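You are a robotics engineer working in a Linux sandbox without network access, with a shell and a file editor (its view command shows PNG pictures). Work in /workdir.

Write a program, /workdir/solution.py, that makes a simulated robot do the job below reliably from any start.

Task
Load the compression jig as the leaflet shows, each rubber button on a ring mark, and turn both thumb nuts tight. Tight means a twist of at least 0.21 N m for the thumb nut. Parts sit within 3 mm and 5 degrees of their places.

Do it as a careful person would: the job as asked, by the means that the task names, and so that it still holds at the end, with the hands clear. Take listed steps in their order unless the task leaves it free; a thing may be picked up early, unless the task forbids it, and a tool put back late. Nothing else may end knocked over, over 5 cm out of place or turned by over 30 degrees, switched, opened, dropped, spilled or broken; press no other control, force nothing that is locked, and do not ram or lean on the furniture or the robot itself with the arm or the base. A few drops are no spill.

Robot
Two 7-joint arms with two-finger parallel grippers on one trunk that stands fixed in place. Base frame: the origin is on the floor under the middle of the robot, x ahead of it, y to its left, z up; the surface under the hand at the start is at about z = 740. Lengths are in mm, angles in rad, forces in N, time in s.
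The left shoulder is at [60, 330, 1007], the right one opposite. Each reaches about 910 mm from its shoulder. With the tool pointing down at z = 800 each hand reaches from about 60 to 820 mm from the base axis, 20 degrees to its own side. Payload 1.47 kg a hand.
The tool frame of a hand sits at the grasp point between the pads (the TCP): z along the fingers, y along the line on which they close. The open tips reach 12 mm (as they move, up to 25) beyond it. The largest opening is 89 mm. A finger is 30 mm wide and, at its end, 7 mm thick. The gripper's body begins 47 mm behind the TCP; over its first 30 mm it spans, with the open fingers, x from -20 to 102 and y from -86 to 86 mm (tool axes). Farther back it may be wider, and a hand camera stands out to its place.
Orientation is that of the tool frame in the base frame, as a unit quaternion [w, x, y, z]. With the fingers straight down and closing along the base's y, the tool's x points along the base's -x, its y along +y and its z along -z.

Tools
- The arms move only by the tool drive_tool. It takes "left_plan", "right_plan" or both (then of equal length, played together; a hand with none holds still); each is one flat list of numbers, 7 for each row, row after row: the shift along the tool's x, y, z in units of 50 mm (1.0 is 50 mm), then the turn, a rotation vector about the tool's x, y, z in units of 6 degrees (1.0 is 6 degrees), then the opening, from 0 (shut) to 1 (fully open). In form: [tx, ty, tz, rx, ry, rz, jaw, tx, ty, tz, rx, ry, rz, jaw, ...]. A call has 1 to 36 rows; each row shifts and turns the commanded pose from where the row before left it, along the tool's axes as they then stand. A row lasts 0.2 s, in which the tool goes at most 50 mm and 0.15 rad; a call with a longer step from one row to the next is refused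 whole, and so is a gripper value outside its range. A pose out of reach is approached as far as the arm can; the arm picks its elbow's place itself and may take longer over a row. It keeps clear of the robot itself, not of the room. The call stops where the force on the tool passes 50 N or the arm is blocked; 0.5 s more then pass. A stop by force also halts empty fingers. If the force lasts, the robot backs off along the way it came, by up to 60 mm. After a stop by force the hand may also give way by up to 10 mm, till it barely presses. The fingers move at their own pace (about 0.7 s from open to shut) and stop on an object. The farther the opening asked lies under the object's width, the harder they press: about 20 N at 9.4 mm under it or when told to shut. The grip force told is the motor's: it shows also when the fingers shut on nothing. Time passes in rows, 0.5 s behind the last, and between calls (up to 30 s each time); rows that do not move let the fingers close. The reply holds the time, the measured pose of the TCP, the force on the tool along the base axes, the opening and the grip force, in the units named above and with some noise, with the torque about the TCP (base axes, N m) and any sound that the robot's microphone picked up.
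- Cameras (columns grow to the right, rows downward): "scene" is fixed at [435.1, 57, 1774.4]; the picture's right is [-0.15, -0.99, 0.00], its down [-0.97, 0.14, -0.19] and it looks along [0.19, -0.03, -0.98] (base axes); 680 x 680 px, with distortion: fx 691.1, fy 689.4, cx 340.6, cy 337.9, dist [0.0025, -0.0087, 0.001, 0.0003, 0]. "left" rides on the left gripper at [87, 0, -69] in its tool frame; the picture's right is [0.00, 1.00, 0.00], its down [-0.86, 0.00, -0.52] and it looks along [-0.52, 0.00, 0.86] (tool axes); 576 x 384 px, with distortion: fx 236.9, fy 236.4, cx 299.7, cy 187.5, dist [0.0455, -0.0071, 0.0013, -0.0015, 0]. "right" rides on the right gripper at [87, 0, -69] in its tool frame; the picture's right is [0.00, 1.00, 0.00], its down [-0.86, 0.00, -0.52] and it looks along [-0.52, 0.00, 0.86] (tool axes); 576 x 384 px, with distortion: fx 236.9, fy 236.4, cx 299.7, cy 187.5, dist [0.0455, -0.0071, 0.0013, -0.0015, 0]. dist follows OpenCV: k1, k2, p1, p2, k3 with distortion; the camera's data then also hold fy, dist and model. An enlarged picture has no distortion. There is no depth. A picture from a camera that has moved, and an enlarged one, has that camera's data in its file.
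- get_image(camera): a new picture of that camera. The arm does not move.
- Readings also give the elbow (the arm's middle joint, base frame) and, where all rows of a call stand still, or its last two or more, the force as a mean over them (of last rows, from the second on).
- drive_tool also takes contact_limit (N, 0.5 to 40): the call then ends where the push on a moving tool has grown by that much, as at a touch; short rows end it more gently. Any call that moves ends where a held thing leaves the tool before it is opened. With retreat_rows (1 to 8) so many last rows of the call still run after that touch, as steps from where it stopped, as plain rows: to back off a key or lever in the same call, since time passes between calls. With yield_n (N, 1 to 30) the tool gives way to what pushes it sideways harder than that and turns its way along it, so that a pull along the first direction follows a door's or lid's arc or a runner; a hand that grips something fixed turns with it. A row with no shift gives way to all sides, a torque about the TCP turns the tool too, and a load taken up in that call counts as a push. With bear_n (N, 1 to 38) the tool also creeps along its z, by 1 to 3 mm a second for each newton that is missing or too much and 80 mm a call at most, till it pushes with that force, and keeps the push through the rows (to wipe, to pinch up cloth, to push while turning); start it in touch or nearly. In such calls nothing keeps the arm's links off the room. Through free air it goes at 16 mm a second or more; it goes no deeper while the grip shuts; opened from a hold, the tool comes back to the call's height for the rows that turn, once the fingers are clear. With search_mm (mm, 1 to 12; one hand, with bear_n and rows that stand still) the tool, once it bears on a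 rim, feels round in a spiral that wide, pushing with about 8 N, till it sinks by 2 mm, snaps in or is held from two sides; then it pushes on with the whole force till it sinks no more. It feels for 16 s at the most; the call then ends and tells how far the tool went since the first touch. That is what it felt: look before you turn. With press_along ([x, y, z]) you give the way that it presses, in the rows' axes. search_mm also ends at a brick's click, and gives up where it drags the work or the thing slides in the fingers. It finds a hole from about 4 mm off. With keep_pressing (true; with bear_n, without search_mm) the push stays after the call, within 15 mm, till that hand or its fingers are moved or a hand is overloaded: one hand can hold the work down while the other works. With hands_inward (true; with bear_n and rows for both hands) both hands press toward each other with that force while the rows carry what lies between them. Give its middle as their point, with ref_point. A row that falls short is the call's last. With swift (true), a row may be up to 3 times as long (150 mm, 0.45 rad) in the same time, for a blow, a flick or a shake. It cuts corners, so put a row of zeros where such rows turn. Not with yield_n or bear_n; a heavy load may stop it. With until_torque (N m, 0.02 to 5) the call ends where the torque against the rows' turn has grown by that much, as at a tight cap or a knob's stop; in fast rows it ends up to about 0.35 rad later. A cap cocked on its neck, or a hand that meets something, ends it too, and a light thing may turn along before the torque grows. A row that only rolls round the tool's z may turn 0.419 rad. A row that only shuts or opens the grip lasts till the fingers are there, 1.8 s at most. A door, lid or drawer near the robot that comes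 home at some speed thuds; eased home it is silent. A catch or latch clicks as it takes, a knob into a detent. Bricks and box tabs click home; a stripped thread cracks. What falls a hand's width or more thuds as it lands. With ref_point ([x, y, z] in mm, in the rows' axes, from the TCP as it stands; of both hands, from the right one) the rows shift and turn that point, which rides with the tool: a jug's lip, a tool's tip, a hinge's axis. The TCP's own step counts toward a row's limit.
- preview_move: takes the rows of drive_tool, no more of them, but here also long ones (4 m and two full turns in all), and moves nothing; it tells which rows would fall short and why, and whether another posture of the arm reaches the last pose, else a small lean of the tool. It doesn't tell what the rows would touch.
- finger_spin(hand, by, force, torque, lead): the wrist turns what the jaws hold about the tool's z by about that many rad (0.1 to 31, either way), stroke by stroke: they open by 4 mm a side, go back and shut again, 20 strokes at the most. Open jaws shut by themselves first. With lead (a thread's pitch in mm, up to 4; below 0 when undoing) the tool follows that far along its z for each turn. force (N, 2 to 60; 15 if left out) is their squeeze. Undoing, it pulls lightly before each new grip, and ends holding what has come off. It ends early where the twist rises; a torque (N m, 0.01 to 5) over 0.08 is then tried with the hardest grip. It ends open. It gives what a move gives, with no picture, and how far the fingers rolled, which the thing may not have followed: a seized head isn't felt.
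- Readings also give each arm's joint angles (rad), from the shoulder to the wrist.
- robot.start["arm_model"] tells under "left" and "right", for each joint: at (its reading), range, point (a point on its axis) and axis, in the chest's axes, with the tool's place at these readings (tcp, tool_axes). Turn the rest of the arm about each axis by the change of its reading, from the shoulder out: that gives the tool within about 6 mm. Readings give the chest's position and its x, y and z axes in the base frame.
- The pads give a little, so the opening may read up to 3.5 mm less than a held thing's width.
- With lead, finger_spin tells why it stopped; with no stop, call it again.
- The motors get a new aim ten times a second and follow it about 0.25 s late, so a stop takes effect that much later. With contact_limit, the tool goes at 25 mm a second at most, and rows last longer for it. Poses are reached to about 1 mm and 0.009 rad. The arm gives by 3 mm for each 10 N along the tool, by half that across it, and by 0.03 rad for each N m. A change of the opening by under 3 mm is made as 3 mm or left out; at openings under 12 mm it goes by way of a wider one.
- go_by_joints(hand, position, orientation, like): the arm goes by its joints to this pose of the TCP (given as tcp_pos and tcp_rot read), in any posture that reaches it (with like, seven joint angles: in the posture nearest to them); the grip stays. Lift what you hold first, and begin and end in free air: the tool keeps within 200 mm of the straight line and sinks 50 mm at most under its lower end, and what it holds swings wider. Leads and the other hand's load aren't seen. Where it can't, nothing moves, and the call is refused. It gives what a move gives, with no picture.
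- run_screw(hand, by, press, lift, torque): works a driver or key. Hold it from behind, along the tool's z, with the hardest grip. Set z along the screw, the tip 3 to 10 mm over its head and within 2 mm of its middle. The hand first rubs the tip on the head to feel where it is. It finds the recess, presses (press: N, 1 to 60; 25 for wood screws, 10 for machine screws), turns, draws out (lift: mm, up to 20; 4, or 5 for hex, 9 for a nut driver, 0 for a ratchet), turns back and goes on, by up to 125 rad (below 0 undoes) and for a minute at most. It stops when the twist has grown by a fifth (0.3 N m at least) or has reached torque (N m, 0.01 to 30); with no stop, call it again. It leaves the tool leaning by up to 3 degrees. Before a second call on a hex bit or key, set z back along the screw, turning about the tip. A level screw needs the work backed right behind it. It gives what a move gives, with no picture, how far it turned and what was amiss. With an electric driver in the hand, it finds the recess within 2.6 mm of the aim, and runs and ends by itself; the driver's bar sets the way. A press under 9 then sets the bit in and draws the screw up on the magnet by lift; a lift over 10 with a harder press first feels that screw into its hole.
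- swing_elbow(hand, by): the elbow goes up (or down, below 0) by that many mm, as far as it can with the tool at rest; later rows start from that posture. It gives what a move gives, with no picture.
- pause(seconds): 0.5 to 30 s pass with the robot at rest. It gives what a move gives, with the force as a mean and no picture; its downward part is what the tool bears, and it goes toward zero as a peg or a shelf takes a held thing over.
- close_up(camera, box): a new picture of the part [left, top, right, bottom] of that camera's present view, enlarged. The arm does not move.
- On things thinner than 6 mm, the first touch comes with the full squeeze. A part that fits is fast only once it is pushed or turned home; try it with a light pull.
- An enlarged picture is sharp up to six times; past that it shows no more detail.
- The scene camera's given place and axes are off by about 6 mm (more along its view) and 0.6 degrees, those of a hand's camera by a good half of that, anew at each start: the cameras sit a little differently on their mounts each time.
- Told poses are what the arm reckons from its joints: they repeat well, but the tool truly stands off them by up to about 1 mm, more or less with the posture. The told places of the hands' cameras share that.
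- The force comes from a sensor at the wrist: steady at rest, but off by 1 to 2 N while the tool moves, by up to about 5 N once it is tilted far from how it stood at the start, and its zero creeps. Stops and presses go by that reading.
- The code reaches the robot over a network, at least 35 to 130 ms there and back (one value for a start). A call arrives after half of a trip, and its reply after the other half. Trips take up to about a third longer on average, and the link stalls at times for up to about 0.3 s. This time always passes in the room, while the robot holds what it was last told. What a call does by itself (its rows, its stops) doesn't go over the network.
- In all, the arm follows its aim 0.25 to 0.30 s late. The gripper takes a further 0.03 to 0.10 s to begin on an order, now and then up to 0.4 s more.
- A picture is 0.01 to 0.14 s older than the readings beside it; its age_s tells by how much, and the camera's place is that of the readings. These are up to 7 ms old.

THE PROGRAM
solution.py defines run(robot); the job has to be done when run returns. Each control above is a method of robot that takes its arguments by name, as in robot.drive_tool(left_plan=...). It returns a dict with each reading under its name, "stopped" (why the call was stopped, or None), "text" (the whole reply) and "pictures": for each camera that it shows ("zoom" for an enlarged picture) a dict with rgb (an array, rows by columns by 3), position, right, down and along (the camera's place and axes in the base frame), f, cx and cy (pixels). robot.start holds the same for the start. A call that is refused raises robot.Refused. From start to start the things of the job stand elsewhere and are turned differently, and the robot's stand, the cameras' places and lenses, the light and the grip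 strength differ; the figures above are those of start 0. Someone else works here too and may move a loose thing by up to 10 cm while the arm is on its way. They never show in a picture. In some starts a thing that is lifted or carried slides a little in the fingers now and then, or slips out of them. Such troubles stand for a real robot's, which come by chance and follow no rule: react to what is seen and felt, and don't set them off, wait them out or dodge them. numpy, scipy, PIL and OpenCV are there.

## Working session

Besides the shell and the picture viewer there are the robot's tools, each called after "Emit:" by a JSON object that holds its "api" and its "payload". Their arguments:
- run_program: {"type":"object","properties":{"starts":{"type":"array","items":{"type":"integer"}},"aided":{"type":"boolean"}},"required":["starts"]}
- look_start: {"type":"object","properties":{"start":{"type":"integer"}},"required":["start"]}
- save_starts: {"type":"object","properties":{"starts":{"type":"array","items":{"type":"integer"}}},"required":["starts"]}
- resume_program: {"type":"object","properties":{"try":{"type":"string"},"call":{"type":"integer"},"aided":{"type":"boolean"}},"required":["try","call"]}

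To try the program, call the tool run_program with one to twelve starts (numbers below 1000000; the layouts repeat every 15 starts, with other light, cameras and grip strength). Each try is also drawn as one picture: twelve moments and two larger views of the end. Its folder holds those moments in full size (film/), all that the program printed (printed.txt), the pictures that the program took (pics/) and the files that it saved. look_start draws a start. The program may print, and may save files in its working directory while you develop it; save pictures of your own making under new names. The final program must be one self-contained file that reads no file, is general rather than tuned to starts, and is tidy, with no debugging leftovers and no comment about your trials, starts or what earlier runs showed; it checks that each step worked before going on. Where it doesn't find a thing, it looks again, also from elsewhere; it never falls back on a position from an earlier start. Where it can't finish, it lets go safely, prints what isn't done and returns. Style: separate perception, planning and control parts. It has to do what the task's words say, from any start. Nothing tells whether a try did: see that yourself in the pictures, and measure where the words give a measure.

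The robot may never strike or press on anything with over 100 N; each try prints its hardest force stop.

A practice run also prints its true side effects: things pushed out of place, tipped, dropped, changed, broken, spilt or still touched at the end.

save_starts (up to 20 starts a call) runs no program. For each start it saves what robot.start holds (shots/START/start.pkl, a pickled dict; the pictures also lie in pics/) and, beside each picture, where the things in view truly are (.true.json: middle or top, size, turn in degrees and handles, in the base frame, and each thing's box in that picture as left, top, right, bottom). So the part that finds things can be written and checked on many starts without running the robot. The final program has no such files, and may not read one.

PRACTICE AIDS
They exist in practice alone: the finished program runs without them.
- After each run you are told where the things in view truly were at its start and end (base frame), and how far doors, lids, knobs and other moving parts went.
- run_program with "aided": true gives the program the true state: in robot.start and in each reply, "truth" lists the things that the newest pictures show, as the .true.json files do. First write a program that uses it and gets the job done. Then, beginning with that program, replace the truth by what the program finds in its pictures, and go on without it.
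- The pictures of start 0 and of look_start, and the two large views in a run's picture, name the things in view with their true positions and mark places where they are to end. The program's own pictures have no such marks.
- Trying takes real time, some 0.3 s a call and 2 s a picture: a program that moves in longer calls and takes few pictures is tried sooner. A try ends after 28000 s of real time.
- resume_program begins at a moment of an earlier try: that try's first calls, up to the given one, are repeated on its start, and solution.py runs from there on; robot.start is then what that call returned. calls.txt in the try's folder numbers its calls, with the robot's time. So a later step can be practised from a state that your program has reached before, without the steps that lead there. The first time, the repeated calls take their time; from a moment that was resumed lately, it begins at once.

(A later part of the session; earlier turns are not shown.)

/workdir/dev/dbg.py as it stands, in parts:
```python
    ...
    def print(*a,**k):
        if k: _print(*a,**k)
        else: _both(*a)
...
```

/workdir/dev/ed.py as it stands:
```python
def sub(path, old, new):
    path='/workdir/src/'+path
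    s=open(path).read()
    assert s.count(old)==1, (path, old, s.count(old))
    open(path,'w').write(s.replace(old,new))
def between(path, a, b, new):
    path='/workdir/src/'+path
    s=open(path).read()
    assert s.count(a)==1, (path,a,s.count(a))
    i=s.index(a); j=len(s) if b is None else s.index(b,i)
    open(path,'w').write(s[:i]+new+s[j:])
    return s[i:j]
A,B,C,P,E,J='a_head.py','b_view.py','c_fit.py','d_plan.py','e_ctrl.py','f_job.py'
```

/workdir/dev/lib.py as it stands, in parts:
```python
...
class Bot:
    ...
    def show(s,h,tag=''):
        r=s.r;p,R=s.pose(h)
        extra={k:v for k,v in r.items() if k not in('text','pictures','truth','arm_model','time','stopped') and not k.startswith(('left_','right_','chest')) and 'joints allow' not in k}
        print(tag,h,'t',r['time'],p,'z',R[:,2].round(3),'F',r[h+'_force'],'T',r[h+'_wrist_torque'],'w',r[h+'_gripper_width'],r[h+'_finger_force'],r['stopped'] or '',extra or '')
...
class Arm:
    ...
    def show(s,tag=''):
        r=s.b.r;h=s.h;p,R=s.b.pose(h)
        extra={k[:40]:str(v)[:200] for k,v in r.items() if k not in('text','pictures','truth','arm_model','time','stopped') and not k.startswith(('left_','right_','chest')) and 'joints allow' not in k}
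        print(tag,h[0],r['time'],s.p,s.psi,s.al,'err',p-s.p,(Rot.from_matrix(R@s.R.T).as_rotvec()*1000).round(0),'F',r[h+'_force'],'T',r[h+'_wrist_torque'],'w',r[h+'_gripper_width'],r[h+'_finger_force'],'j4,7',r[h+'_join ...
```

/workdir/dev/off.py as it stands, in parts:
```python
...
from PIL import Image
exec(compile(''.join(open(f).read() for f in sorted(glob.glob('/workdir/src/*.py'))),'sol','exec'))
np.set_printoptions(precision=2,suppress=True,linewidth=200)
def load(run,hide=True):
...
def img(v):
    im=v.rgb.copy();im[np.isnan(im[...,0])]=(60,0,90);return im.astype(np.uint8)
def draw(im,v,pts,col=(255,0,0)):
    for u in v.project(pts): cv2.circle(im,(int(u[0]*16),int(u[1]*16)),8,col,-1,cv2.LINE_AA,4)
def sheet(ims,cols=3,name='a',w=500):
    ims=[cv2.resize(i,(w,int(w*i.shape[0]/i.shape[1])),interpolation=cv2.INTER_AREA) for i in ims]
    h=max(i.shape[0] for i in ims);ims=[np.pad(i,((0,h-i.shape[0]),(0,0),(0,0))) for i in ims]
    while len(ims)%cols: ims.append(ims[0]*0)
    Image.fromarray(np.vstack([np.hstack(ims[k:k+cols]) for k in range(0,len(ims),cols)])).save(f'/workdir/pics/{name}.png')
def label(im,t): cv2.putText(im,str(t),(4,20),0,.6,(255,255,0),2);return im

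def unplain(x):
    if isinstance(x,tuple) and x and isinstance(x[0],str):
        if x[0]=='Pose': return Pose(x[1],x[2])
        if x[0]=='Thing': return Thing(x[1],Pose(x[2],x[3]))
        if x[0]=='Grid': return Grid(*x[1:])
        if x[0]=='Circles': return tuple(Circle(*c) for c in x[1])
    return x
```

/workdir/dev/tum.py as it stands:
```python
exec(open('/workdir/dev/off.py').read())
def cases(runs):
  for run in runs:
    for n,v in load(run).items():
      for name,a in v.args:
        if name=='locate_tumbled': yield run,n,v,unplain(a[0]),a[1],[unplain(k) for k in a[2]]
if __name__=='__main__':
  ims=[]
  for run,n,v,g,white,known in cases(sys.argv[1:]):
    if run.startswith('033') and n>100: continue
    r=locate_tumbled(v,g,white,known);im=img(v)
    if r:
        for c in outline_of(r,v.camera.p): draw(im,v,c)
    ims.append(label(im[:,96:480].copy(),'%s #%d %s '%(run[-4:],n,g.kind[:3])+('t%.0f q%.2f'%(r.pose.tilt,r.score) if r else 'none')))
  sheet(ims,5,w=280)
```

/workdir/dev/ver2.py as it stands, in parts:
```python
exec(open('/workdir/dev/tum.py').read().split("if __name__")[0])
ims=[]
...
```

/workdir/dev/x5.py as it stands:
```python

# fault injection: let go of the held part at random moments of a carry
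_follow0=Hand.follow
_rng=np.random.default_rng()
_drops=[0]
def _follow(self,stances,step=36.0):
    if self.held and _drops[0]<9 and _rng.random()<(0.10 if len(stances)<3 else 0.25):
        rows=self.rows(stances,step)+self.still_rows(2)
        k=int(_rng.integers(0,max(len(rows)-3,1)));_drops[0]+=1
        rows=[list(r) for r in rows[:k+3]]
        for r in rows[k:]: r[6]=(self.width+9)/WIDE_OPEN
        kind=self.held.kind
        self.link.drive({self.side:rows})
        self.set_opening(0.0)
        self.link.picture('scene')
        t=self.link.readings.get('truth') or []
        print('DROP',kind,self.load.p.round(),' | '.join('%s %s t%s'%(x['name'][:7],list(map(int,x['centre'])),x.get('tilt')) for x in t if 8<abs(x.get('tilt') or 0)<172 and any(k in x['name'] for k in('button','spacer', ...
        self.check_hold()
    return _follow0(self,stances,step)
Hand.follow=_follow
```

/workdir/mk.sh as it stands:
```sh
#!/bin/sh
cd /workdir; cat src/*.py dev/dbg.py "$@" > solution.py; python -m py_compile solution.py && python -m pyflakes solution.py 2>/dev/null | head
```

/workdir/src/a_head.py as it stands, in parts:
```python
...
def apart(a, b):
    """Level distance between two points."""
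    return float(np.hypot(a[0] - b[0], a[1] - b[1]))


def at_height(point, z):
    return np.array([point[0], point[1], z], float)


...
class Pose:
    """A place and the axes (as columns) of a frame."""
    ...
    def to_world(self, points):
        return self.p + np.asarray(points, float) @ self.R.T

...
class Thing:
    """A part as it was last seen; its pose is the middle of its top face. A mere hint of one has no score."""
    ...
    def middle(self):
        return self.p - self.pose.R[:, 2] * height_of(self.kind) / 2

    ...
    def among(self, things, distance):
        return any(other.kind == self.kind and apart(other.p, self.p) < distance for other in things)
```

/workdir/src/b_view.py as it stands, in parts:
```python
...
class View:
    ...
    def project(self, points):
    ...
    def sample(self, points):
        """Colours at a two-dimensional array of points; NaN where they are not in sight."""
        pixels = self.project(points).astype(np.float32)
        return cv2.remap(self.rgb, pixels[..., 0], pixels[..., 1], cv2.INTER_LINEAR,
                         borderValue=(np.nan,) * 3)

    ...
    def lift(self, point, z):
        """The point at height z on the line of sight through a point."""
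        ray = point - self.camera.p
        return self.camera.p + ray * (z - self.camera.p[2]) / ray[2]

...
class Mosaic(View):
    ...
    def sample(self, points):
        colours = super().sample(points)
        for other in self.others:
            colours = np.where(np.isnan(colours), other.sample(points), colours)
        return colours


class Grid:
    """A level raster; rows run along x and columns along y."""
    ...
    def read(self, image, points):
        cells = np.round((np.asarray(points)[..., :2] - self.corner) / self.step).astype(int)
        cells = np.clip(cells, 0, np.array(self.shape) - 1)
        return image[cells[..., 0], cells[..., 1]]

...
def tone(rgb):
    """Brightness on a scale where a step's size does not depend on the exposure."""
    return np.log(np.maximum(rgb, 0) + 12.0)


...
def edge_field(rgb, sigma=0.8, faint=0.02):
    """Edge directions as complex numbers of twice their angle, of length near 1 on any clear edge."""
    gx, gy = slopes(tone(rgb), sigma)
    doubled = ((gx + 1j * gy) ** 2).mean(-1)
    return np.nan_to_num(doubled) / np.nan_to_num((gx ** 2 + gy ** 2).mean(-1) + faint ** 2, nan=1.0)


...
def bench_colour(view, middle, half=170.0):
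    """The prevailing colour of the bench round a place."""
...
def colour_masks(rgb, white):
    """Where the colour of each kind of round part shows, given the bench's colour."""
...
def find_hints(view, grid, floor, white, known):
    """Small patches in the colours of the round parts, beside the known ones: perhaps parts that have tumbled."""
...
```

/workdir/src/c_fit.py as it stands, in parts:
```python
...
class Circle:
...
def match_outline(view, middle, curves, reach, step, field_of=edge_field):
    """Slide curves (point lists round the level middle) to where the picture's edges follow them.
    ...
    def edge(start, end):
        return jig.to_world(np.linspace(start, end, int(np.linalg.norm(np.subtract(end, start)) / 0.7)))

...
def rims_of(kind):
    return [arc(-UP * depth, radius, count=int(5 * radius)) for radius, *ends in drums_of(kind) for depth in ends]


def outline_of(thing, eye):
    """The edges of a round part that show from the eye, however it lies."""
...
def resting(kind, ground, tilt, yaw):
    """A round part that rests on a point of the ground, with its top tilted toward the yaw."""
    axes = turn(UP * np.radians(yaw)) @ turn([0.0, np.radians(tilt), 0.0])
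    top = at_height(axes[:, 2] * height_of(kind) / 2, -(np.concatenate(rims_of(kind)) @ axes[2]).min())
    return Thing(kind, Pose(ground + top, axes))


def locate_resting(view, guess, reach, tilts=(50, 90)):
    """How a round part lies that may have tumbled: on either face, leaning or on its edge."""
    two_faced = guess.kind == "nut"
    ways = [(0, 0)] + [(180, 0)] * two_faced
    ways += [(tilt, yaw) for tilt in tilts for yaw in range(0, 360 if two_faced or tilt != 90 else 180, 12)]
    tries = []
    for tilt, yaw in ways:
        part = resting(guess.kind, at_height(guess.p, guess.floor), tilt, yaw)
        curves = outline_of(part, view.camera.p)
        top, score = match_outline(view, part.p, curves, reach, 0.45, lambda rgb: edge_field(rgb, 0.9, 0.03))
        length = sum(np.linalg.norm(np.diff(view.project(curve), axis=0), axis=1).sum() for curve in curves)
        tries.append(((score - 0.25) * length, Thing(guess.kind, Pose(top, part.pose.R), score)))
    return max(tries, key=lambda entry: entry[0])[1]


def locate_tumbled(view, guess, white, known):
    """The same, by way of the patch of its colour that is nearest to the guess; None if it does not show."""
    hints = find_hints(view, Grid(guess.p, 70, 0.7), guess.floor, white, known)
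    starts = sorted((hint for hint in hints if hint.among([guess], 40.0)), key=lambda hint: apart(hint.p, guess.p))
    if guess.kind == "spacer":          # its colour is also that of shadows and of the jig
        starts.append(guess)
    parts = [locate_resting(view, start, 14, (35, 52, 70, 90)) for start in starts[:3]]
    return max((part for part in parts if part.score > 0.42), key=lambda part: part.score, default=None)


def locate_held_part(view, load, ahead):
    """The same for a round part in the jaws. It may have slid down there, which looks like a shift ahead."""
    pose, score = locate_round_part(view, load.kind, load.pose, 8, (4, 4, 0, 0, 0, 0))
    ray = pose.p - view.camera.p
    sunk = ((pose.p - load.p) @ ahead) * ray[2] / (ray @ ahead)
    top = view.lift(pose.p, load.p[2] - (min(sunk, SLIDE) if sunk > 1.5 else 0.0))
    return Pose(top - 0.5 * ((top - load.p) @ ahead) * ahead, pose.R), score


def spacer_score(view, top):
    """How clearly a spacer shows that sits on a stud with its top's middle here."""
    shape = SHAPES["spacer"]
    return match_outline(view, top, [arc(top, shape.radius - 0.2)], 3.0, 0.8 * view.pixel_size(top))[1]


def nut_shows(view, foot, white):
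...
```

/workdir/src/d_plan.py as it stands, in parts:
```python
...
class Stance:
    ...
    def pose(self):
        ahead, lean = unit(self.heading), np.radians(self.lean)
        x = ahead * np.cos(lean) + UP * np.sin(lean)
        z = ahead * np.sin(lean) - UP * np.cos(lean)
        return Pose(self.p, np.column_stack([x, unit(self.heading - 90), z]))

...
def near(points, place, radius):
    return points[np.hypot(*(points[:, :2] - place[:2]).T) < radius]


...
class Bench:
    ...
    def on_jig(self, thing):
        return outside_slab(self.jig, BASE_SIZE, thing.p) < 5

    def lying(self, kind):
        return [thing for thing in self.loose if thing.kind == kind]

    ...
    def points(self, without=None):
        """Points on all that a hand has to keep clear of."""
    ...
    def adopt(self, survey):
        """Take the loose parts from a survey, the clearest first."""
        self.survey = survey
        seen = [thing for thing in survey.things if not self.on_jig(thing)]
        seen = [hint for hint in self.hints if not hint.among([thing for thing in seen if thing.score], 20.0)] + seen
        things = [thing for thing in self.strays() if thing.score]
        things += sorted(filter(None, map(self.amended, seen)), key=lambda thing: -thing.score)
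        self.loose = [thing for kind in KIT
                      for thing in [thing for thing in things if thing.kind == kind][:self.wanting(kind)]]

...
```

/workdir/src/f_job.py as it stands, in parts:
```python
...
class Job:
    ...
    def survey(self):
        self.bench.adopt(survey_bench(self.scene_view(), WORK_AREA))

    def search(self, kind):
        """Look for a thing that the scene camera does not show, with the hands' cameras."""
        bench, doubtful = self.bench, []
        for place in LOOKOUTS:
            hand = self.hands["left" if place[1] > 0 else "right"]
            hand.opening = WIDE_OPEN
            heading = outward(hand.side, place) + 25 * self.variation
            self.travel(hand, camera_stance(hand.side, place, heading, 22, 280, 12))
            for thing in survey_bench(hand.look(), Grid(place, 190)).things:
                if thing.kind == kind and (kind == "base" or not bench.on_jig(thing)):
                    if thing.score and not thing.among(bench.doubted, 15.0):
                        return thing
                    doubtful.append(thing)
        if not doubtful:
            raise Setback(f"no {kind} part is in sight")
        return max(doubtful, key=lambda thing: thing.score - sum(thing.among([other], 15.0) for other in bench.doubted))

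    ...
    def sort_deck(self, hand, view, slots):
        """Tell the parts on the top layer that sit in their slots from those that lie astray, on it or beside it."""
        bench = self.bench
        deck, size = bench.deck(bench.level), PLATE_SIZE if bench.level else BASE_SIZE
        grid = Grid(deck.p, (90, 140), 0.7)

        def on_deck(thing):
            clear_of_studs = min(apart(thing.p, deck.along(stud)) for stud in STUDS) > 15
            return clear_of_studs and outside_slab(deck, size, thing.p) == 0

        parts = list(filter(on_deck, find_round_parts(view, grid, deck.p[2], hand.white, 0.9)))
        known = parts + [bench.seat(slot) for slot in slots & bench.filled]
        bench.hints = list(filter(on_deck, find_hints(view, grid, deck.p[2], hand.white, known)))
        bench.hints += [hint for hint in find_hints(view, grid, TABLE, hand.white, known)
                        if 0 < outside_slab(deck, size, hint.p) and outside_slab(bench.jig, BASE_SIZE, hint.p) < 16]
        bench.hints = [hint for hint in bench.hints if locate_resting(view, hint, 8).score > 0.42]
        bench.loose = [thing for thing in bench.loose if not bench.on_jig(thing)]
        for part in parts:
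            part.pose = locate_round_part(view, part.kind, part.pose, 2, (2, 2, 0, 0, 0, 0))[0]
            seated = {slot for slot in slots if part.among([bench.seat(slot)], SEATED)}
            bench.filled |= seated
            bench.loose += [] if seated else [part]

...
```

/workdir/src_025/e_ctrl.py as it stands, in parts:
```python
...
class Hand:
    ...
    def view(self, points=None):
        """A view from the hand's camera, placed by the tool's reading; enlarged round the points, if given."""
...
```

View /workdir/pics/a.png

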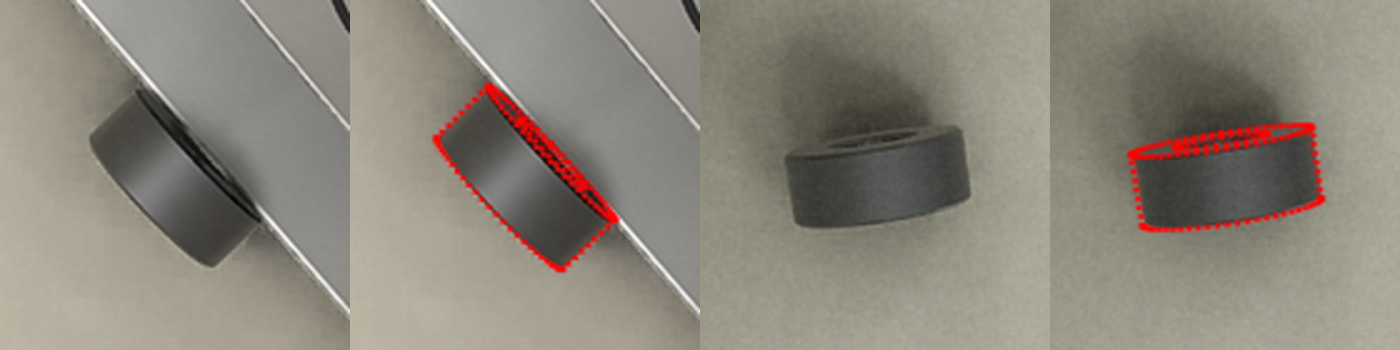

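```bash
cd /workdir; cat > /tmp/p1.py <<'EOF'
exec(open('/workdir/dev/ed.py').read())
between(C,'def locate_resting(','def locate_held_part(','''def locate_resting(view, guess, reach, tilts=(50, 90)):
    """How a round part lies that may have tumbled: on either face, leaning or on its edge."""
    def attempt(tilt, yaw):
        part = resting(guess.kind, at_height(guess.p, guess.floor), tilt, yaw)
        curves = outline_of(part, view.camera.p)
        top, score = match_outline(view, part.p, curves, reach, 0.45, lambda rgb: edge_field(rgb, 0.9, 0.03))
        length = sum(np.linalg.norm(np.diff(view.project(curve), axis=0), axis=1).sum() for curve in curves)
        return (score - 0.25) * length, tilt, yaw, Thing(guess.kind, Pose(top, part.pose.R), score)

    two_faced = guess.kind == "nut"
    tries = [attempt(tilt, 0) for tilt in (0, 180)[:1 + two_faced]]
    for tilt in tilts:
        coarse = [attempt(tilt, yaw) for yaw in range(0, 360 if two_faced or tilt != 90 else 180, 12)]
        yaw = max(coarse, key=lambda entry: entry[0])[2]
        tries += [attempt(tilt, yaw + change) for change in (-6, -3, 0, 3, 6)]
    return max(tries, key=lambda entry: entry[0])[3]


def stands_out(view, part, white):
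    """Whether a fitted outline is clear, is filled with the part's colour and parts it from what is round it."""
    grid, z = Grid(part.middle, 32, 0.5), part.middle[2]
    rims = np.array([view.lift(point, z) for point in part.pose.to_world(np.concatenate(rims_of(part.kind)))])
    cells = np.round((rims[:, :2] - grid.corner) / grid.step).astype(np.int32)
    covered = cv2.fillConvexPoly(np.zeros(grid.shape, np.uint8), cv2.convexHull(np.fliplr(cells).copy()), 1)
    depth = grid.step * (ndimage.distance_transform_edt(covered) - ndimage.distance_transform_edt(1 - covered))
    rgb = view.sample(grid.points(z))
    masks = colour_masks(rgb, white)
    own = masks[part.kind] | masks["black"] if part.kind == "spacer" else masks[part.kind]
    offsets = grid.points(z) - part.middle
    sectors = np.degrees(np.arctan2(offsets[..., 1], offsets[..., 0])) % 360 // 20
    tones = tone(np.nan_to_num(rgb))
    steps = [abs(tones[(sectors == sector) & (abs(depth - 2.4) < 1.2)].mean(0)
                 - tones[(sectors == sector) & (abs(depth + 2.7) < 1.2)].mean(0)).max() for sector in range(18)]
    filled = own[depth > 1.2].mean() > (0.5 if part.kind == "nut" else 0.72)
    return part.score > 0.38 and filled and np.percentile(steps, 30) > 0.2


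def locate_tumbled(view, guess, white, known):
    """A part that lies anyhow, by way of the patches of its colour near the guess; None if it does not show."""
    hints = find_hints(view, Grid(guess.p, 70, 0.7), guess.floor, white, known)
    starts = sorted((hint for hint in hints if hint.among([guess], 40.0)), key=lambda hint: apart(hint.p, guess.p))
    if guess.kind == "spacer":          # its colour is also that of shadows and of the jig
        starts.insert(0, guess)
    parts = [locate_resting(view, start, 14, (35, 52, 70, 90)) for start in starts[:3]]
    return max((part for part in parts if stands_out(view, part, white)), key=lambda part: part.score, default=None)


''')
sub(J,'if locate_resting(view, hint, 8).score > 0.42]','if stands_out(view, locate_resting(view, hint, 8), hand.white)]')
sub(P,'''    def lying(self, kind):''','''    def in_the_open(self, thing):
        """Whether a thing lies neither on the jig nor, if it is a mere hint, by something that is not of the kit."""
        return not self.on_jig(thing) and bool(thing.score or not len(near(self.foreign, thing.p, 25)))

    def lying(self, kind):''')
sub(P,'seen = [thing for thing in survey.things if not self.on_jig(thing)]','seen = list(filter(self.in_the_open, survey.things))')
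sub(J,'(kind == "base" or not bench.on_jig(thing))','(kind == "base" or bench.in_the_open(thing))')
EOF
python /tmp/p1.py; grep -l locate_tumbled runs/0[23]*/log.txt; cat dev/rest.py | head -30; time python dev/tum.py 032_start4029 031_start4024 033_start4034 034_start4011
```

```text
runs/031_start4024/log.txt
runs/032_start4029/log.txt
runs/033_start4034/log.txt
runs/034_start4011/log.txt
exec(open('/workdir/dev/off.py').read())
ims=[]
for run in sys.argv[1:]:
  for n,v in load(run).items():
    for name,a in v.args:
        if name!='locate_resting': continue
        r=locate_resting(v,unplain(a[0]),a[1]);im=img(v)
        for c in outline_of(r,v.camera.p): draw(im,v,c)
        ims.append(label(im[:,96:480].copy(),'%d t%.0f q%.2f'%(n,r.pose.tilt,r.score)))
sheet(ims,5,w=270)
real	0m20.771s
user	0m20.609s
sys	0m0.360s
```

View /workdir/pics/a.png

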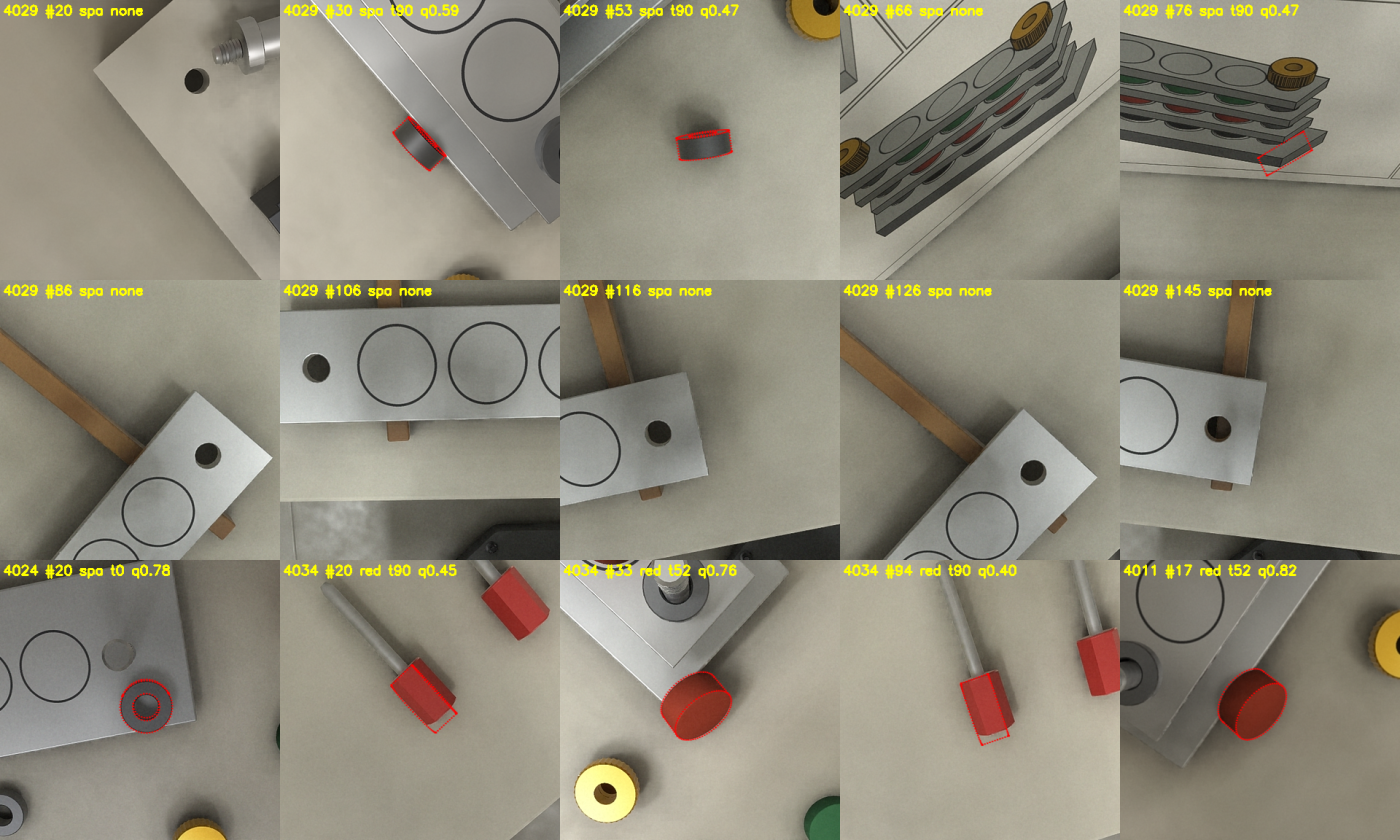

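```bash
cd /workdir; cat > dev/ver3.py <<'EOF'
exec(open('/workdir/dev/off.py').read())
for run in sys.argv[1:]:
  try: L=load(run)
  except Exception as e: print(run,'no log');continue
  for n,v in L.items():
    for name,a in v.args:
        if name!='locate_resting': continue
        g=unplain(a[0]);r=locate_resting(v,g,a[1],(35,52,70,90))
        w=v.white if v.white is not None else bench_colour(v,g.p)
        print(run[:3]+run[-4:],n,g.kind,'t%.0f q%.2f'%(r.pose.tilt,r.score),stands_out(v,r,w))
EOF
python dev/ver3.py 028_start4029 029_start4022 029_start4034 2>&1 | head -60
```

```text
0294022 30 nut t0 q0.71 True
0294022 60 nut t52 q0.38 False
0294022 68 nut t0 q0.70 True
0294022 115 spacer t90 q0.66 True
0294022 201 black t90 q0.61 True
0294034 30 nut t0 q0.69 True
0294034 60 nut t180 q0.71 True
0294034 90 nut t0 q0.71 True
0294034 103 nut t0 q0.72 True
0294034 127 nut t90 q0.67 True
0294034 141 nut t0 q0.68 True
0294034 177 spacer t90 q0.57 True
0294034 227 red t90 q0.77 True
0294034 276 black t90 q0.74 True
```

```bash
cd /workdir; cat > dev/ver4.py <<'EOF'
exec(open('/workdir/dev/tum.py').read().split("if __name__")[0])
import inspect
src=''.join(open(f).read() for f in sorted(glob.glob('/workdir/src/*.py')))
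s=src[src.index('def stands_out'):src.index('def locate_tumbled')]
s=s[:s.index('    filled =')]+"    return own[depth>1.2].mean(),np.percentile(steps,[5,15,30])\n"
exec(s.replace('stands_out','st'))
ims=[]
for run,n,v,g,white,known in cases(['032_start4029','031_start4024','033_start4034','034_start4011']):
    r=locate_tumbled(v,g,white,known)
    if r: print(run,n,r.kind,'t%.0f q%.2f'%(r.pose.tilt,r.score),*st(v,r,white))
for run in ['029_start4022','029_start4034']:
  for n,v in load(run).items():
    for name,a in v.args:
        if name!='locate_resting': continue
        g=unplain(a[0]);r=locate_resting(v,g,a[1],(35,52,70,90))
        w=v.white if v.white is not None else bench_colour(v,g.p)
        print(run[:3]+run[-4:],n,g.kind,'t%.0f q%.2f'%(r.pose.tilt,r.score),*st(v,r,w))
        im=img(v)
        for c in outline_of(r,v.camera.p): draw(im,v,c)
        ims.append(label(im[:,96:480].copy(),'%d t%.0f q%.2f'%(n,r.pose.tilt,r.score)))
sheet(ims,5,w=270)
EOF
python dev/ver4.py; grep -n "locate_resting" runs/029_start4022/log.txt
```

```text
032_start4029 30 spacer t90 q0.59 0.8155555555555556 [0.26 0.38 0.55]
032_start4029 53 spacer t90 q0.47 1.0 [0.07 0.18 0.36]
032_start4029 76 spacer t90 q0.47 0.9097938144329897 [0.06 0.1  0.2 ]
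031_start4024 20 spacer t0 q0.78 0.9738717339667459 [0.2  0.24 0.29]
033_start4034 20 red t90 q0.45 0.8912564290962528 [0.15 0.29 0.32]
033_start4034 33 red t52 q0.76 0.9991714995857498 [0.64 0.81 1.01]
033_start4034 94 red t90 q0.40 0.8878923766816144 [0.15 0.28 0.33]
033_start4034 131 red t90 q0.46 0.873546511627907 [0.12 0.32 0.35]
033_start4034 168 red t90 q0.43 0.9028697571743929 [0.14 0.29 0.34]
033_start4034 205 red t90 q0.45 0.8859455481972038 [0.14 0.33 0.36]
033_start4034 242 red t90 q0.40 0.8902346707040121 [0.14 0.26 0.28]
033_start4034 316 red t90 q0.45 0.8892149669845928 [0.14 0.34 0.36]
033_start4034 353 red t90 q0.44 0.9004424778761062 [0.13 0.31 0.35]
033_start4034 390 red t90 q0.43 0.8784082535003684 [0.14 0.35 0.35]
033_start4034 427 red t90 q0.39 0.8876404494382022 [0.15 0.29 0.33]
034_start4011 17 red t52 q0.82 0.9987623762376238 [0.9  0.95 0.98]
0294022 30 nut t0 q0.71 0.9982613735149232 [0.33 0.42 0.52]
0294022 60 nut t52 q0.38 0.6617238183503243 [0.   0.02 0.03]
0294022 68 nut t0 q0.70 0.9970896391152503 [0.41 0.49 0.54]
0294022 115 spacer t90 q0.66 0.9860515021459227 [0.44 0.46 0.64]
0294022 201 black t90 q0.61 1.0 [1.05 1.2  1.27]
0294034 30 nut t0 q0.69 0.994122832794593 [0.32 0.36 0.39]
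0294034 60 nut t180 q0.71 0.9911096476786302 [0.26 0.29 0.52]
0294034 90 nut t0 q0.71 0.9949689257176679 [0.3  0.35 0.47]
0294034 103 nut t0 q0.72 0.9961538461538462 [0.37 0.43 0.54]
0294034 127 nut t90 q0.67 0.9577621341237496 [0.57 0.67 0.88]
0294034 141 nut t0 q0.68 0.9961572568725983 [0.28 0.3  0.45]
0294034 177 spacer t90 q0.57 0.8679722046746684 [0.24 0.29 0.42]
0294034 227 red t90 q0.77 0.9988897113249445 [0.97 0.99 1.08]
0294034 276 black t90 q0.74 1.0 [1.12 1.19 1.27]
39:    = locate_resting nut [ 541.97 -152.02  757.  ] tilt 0 yaw 0 q0.71
72:    = locate_resting nut [ 537.03 -123.89  758.13] tilt 47 yaw -72 q0.37
85:    = locate_resting nut [ 605.77 -123.32  757.  ] tilt 0 yaw 0 q0.70
139:    = locate_resting spacer [541.28  32.08 752.  ] tilt 90 yaw 36 q0.63
238:    = locate_resting black [529.19 -39.59 754.5 ] tilt 90 yaw 96 q0.51
```

```bash
cd /workdir; cat > /tmp/p2.py <<'EOF'
exec(open('/workdir/dev/ed.py').read())
sub(C,'''    filled = own[depth > 1.2].mean() > (0.5 if part.kind == "nut" else 0.72)
    return part.score > 0.38 and filled and np.percentile(steps, 30) > 0.2
''','''    clear = part.score > (0.42 if part.kind == "spacer" else 0.52)
    return clear and own[depth > 1.2].mean() > 0.72 and np.percentile(steps, 15) > 0.14
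''')
EOF
python /tmp/p2.py; ./mk.sh dev/x5.py; cat dev/endb.py dev/drops.py
```

```text
import pickle,sys,glob,numpy as np
for d in sorted(glob.glob(sys.argv[1])):
    try: T=pickle.load(open(d+'/truth.pkl','rb'))
    except Exception: continue
    res=[]
    for n,name,t in T:
        if name!='finger_spin': continue
        jig=[x for x in t if 'jig base' in x['name']]
        if not jig: continue
        c=np.array(jig[0]['centre']);a=np.radians(jig[0]['yaw']);u=np.array([np.cos(a),np.sin(a)])
        pl={round((x['centre'][2]-772)/20.3):x for x in t if 'steel plate' in x['name']}
        e=[]
        for x in t:
            if 'button' in x['name']:
                p=np.array(x['centre'][:2])-c[:2]
                e.append(min(np.linalg.norm(p-k*38*u) for k in(-1,0,1)))
        if e: res.append('%.1f(%d)'%(max(e),len(e)))
    if res: print(d[5:],' '.join(res))
import re,sys,glob
for f in sorted(glob.glob(sys.argv[1]+'/log.txt')):
    L=[l for l in open(f)];last=None;grips=0
    for i,l in enumerate(L):
        m=re.match(r'  #(\d+) (\w+) (\w) t(\d+) n(\d+) \[\s*([-\d.]+)\s+([-\d.]+)\s+([-\d.]+).* w ([\d.]+) ([\d.]+)',l)
        if not m: continue
        if m.group(5)=='1' and float(m.group(10))>10: last=m;grips+=1
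        if 'held thing left' in l or (last and last.group(3)==m.group(3) and float(m.group(9))<2 and float(last.group(9))>9):
            print(f.split('/')[-2],'#'+m.group(1),'grip',grips,'w',last.group(9),'from',last.group(6,7,8),'at',m.group(6,7,8),'calls',int(m.group(1))-int(last.group(1)),'dt',int(m.group(4))-int(last.group(4)));last=None
```

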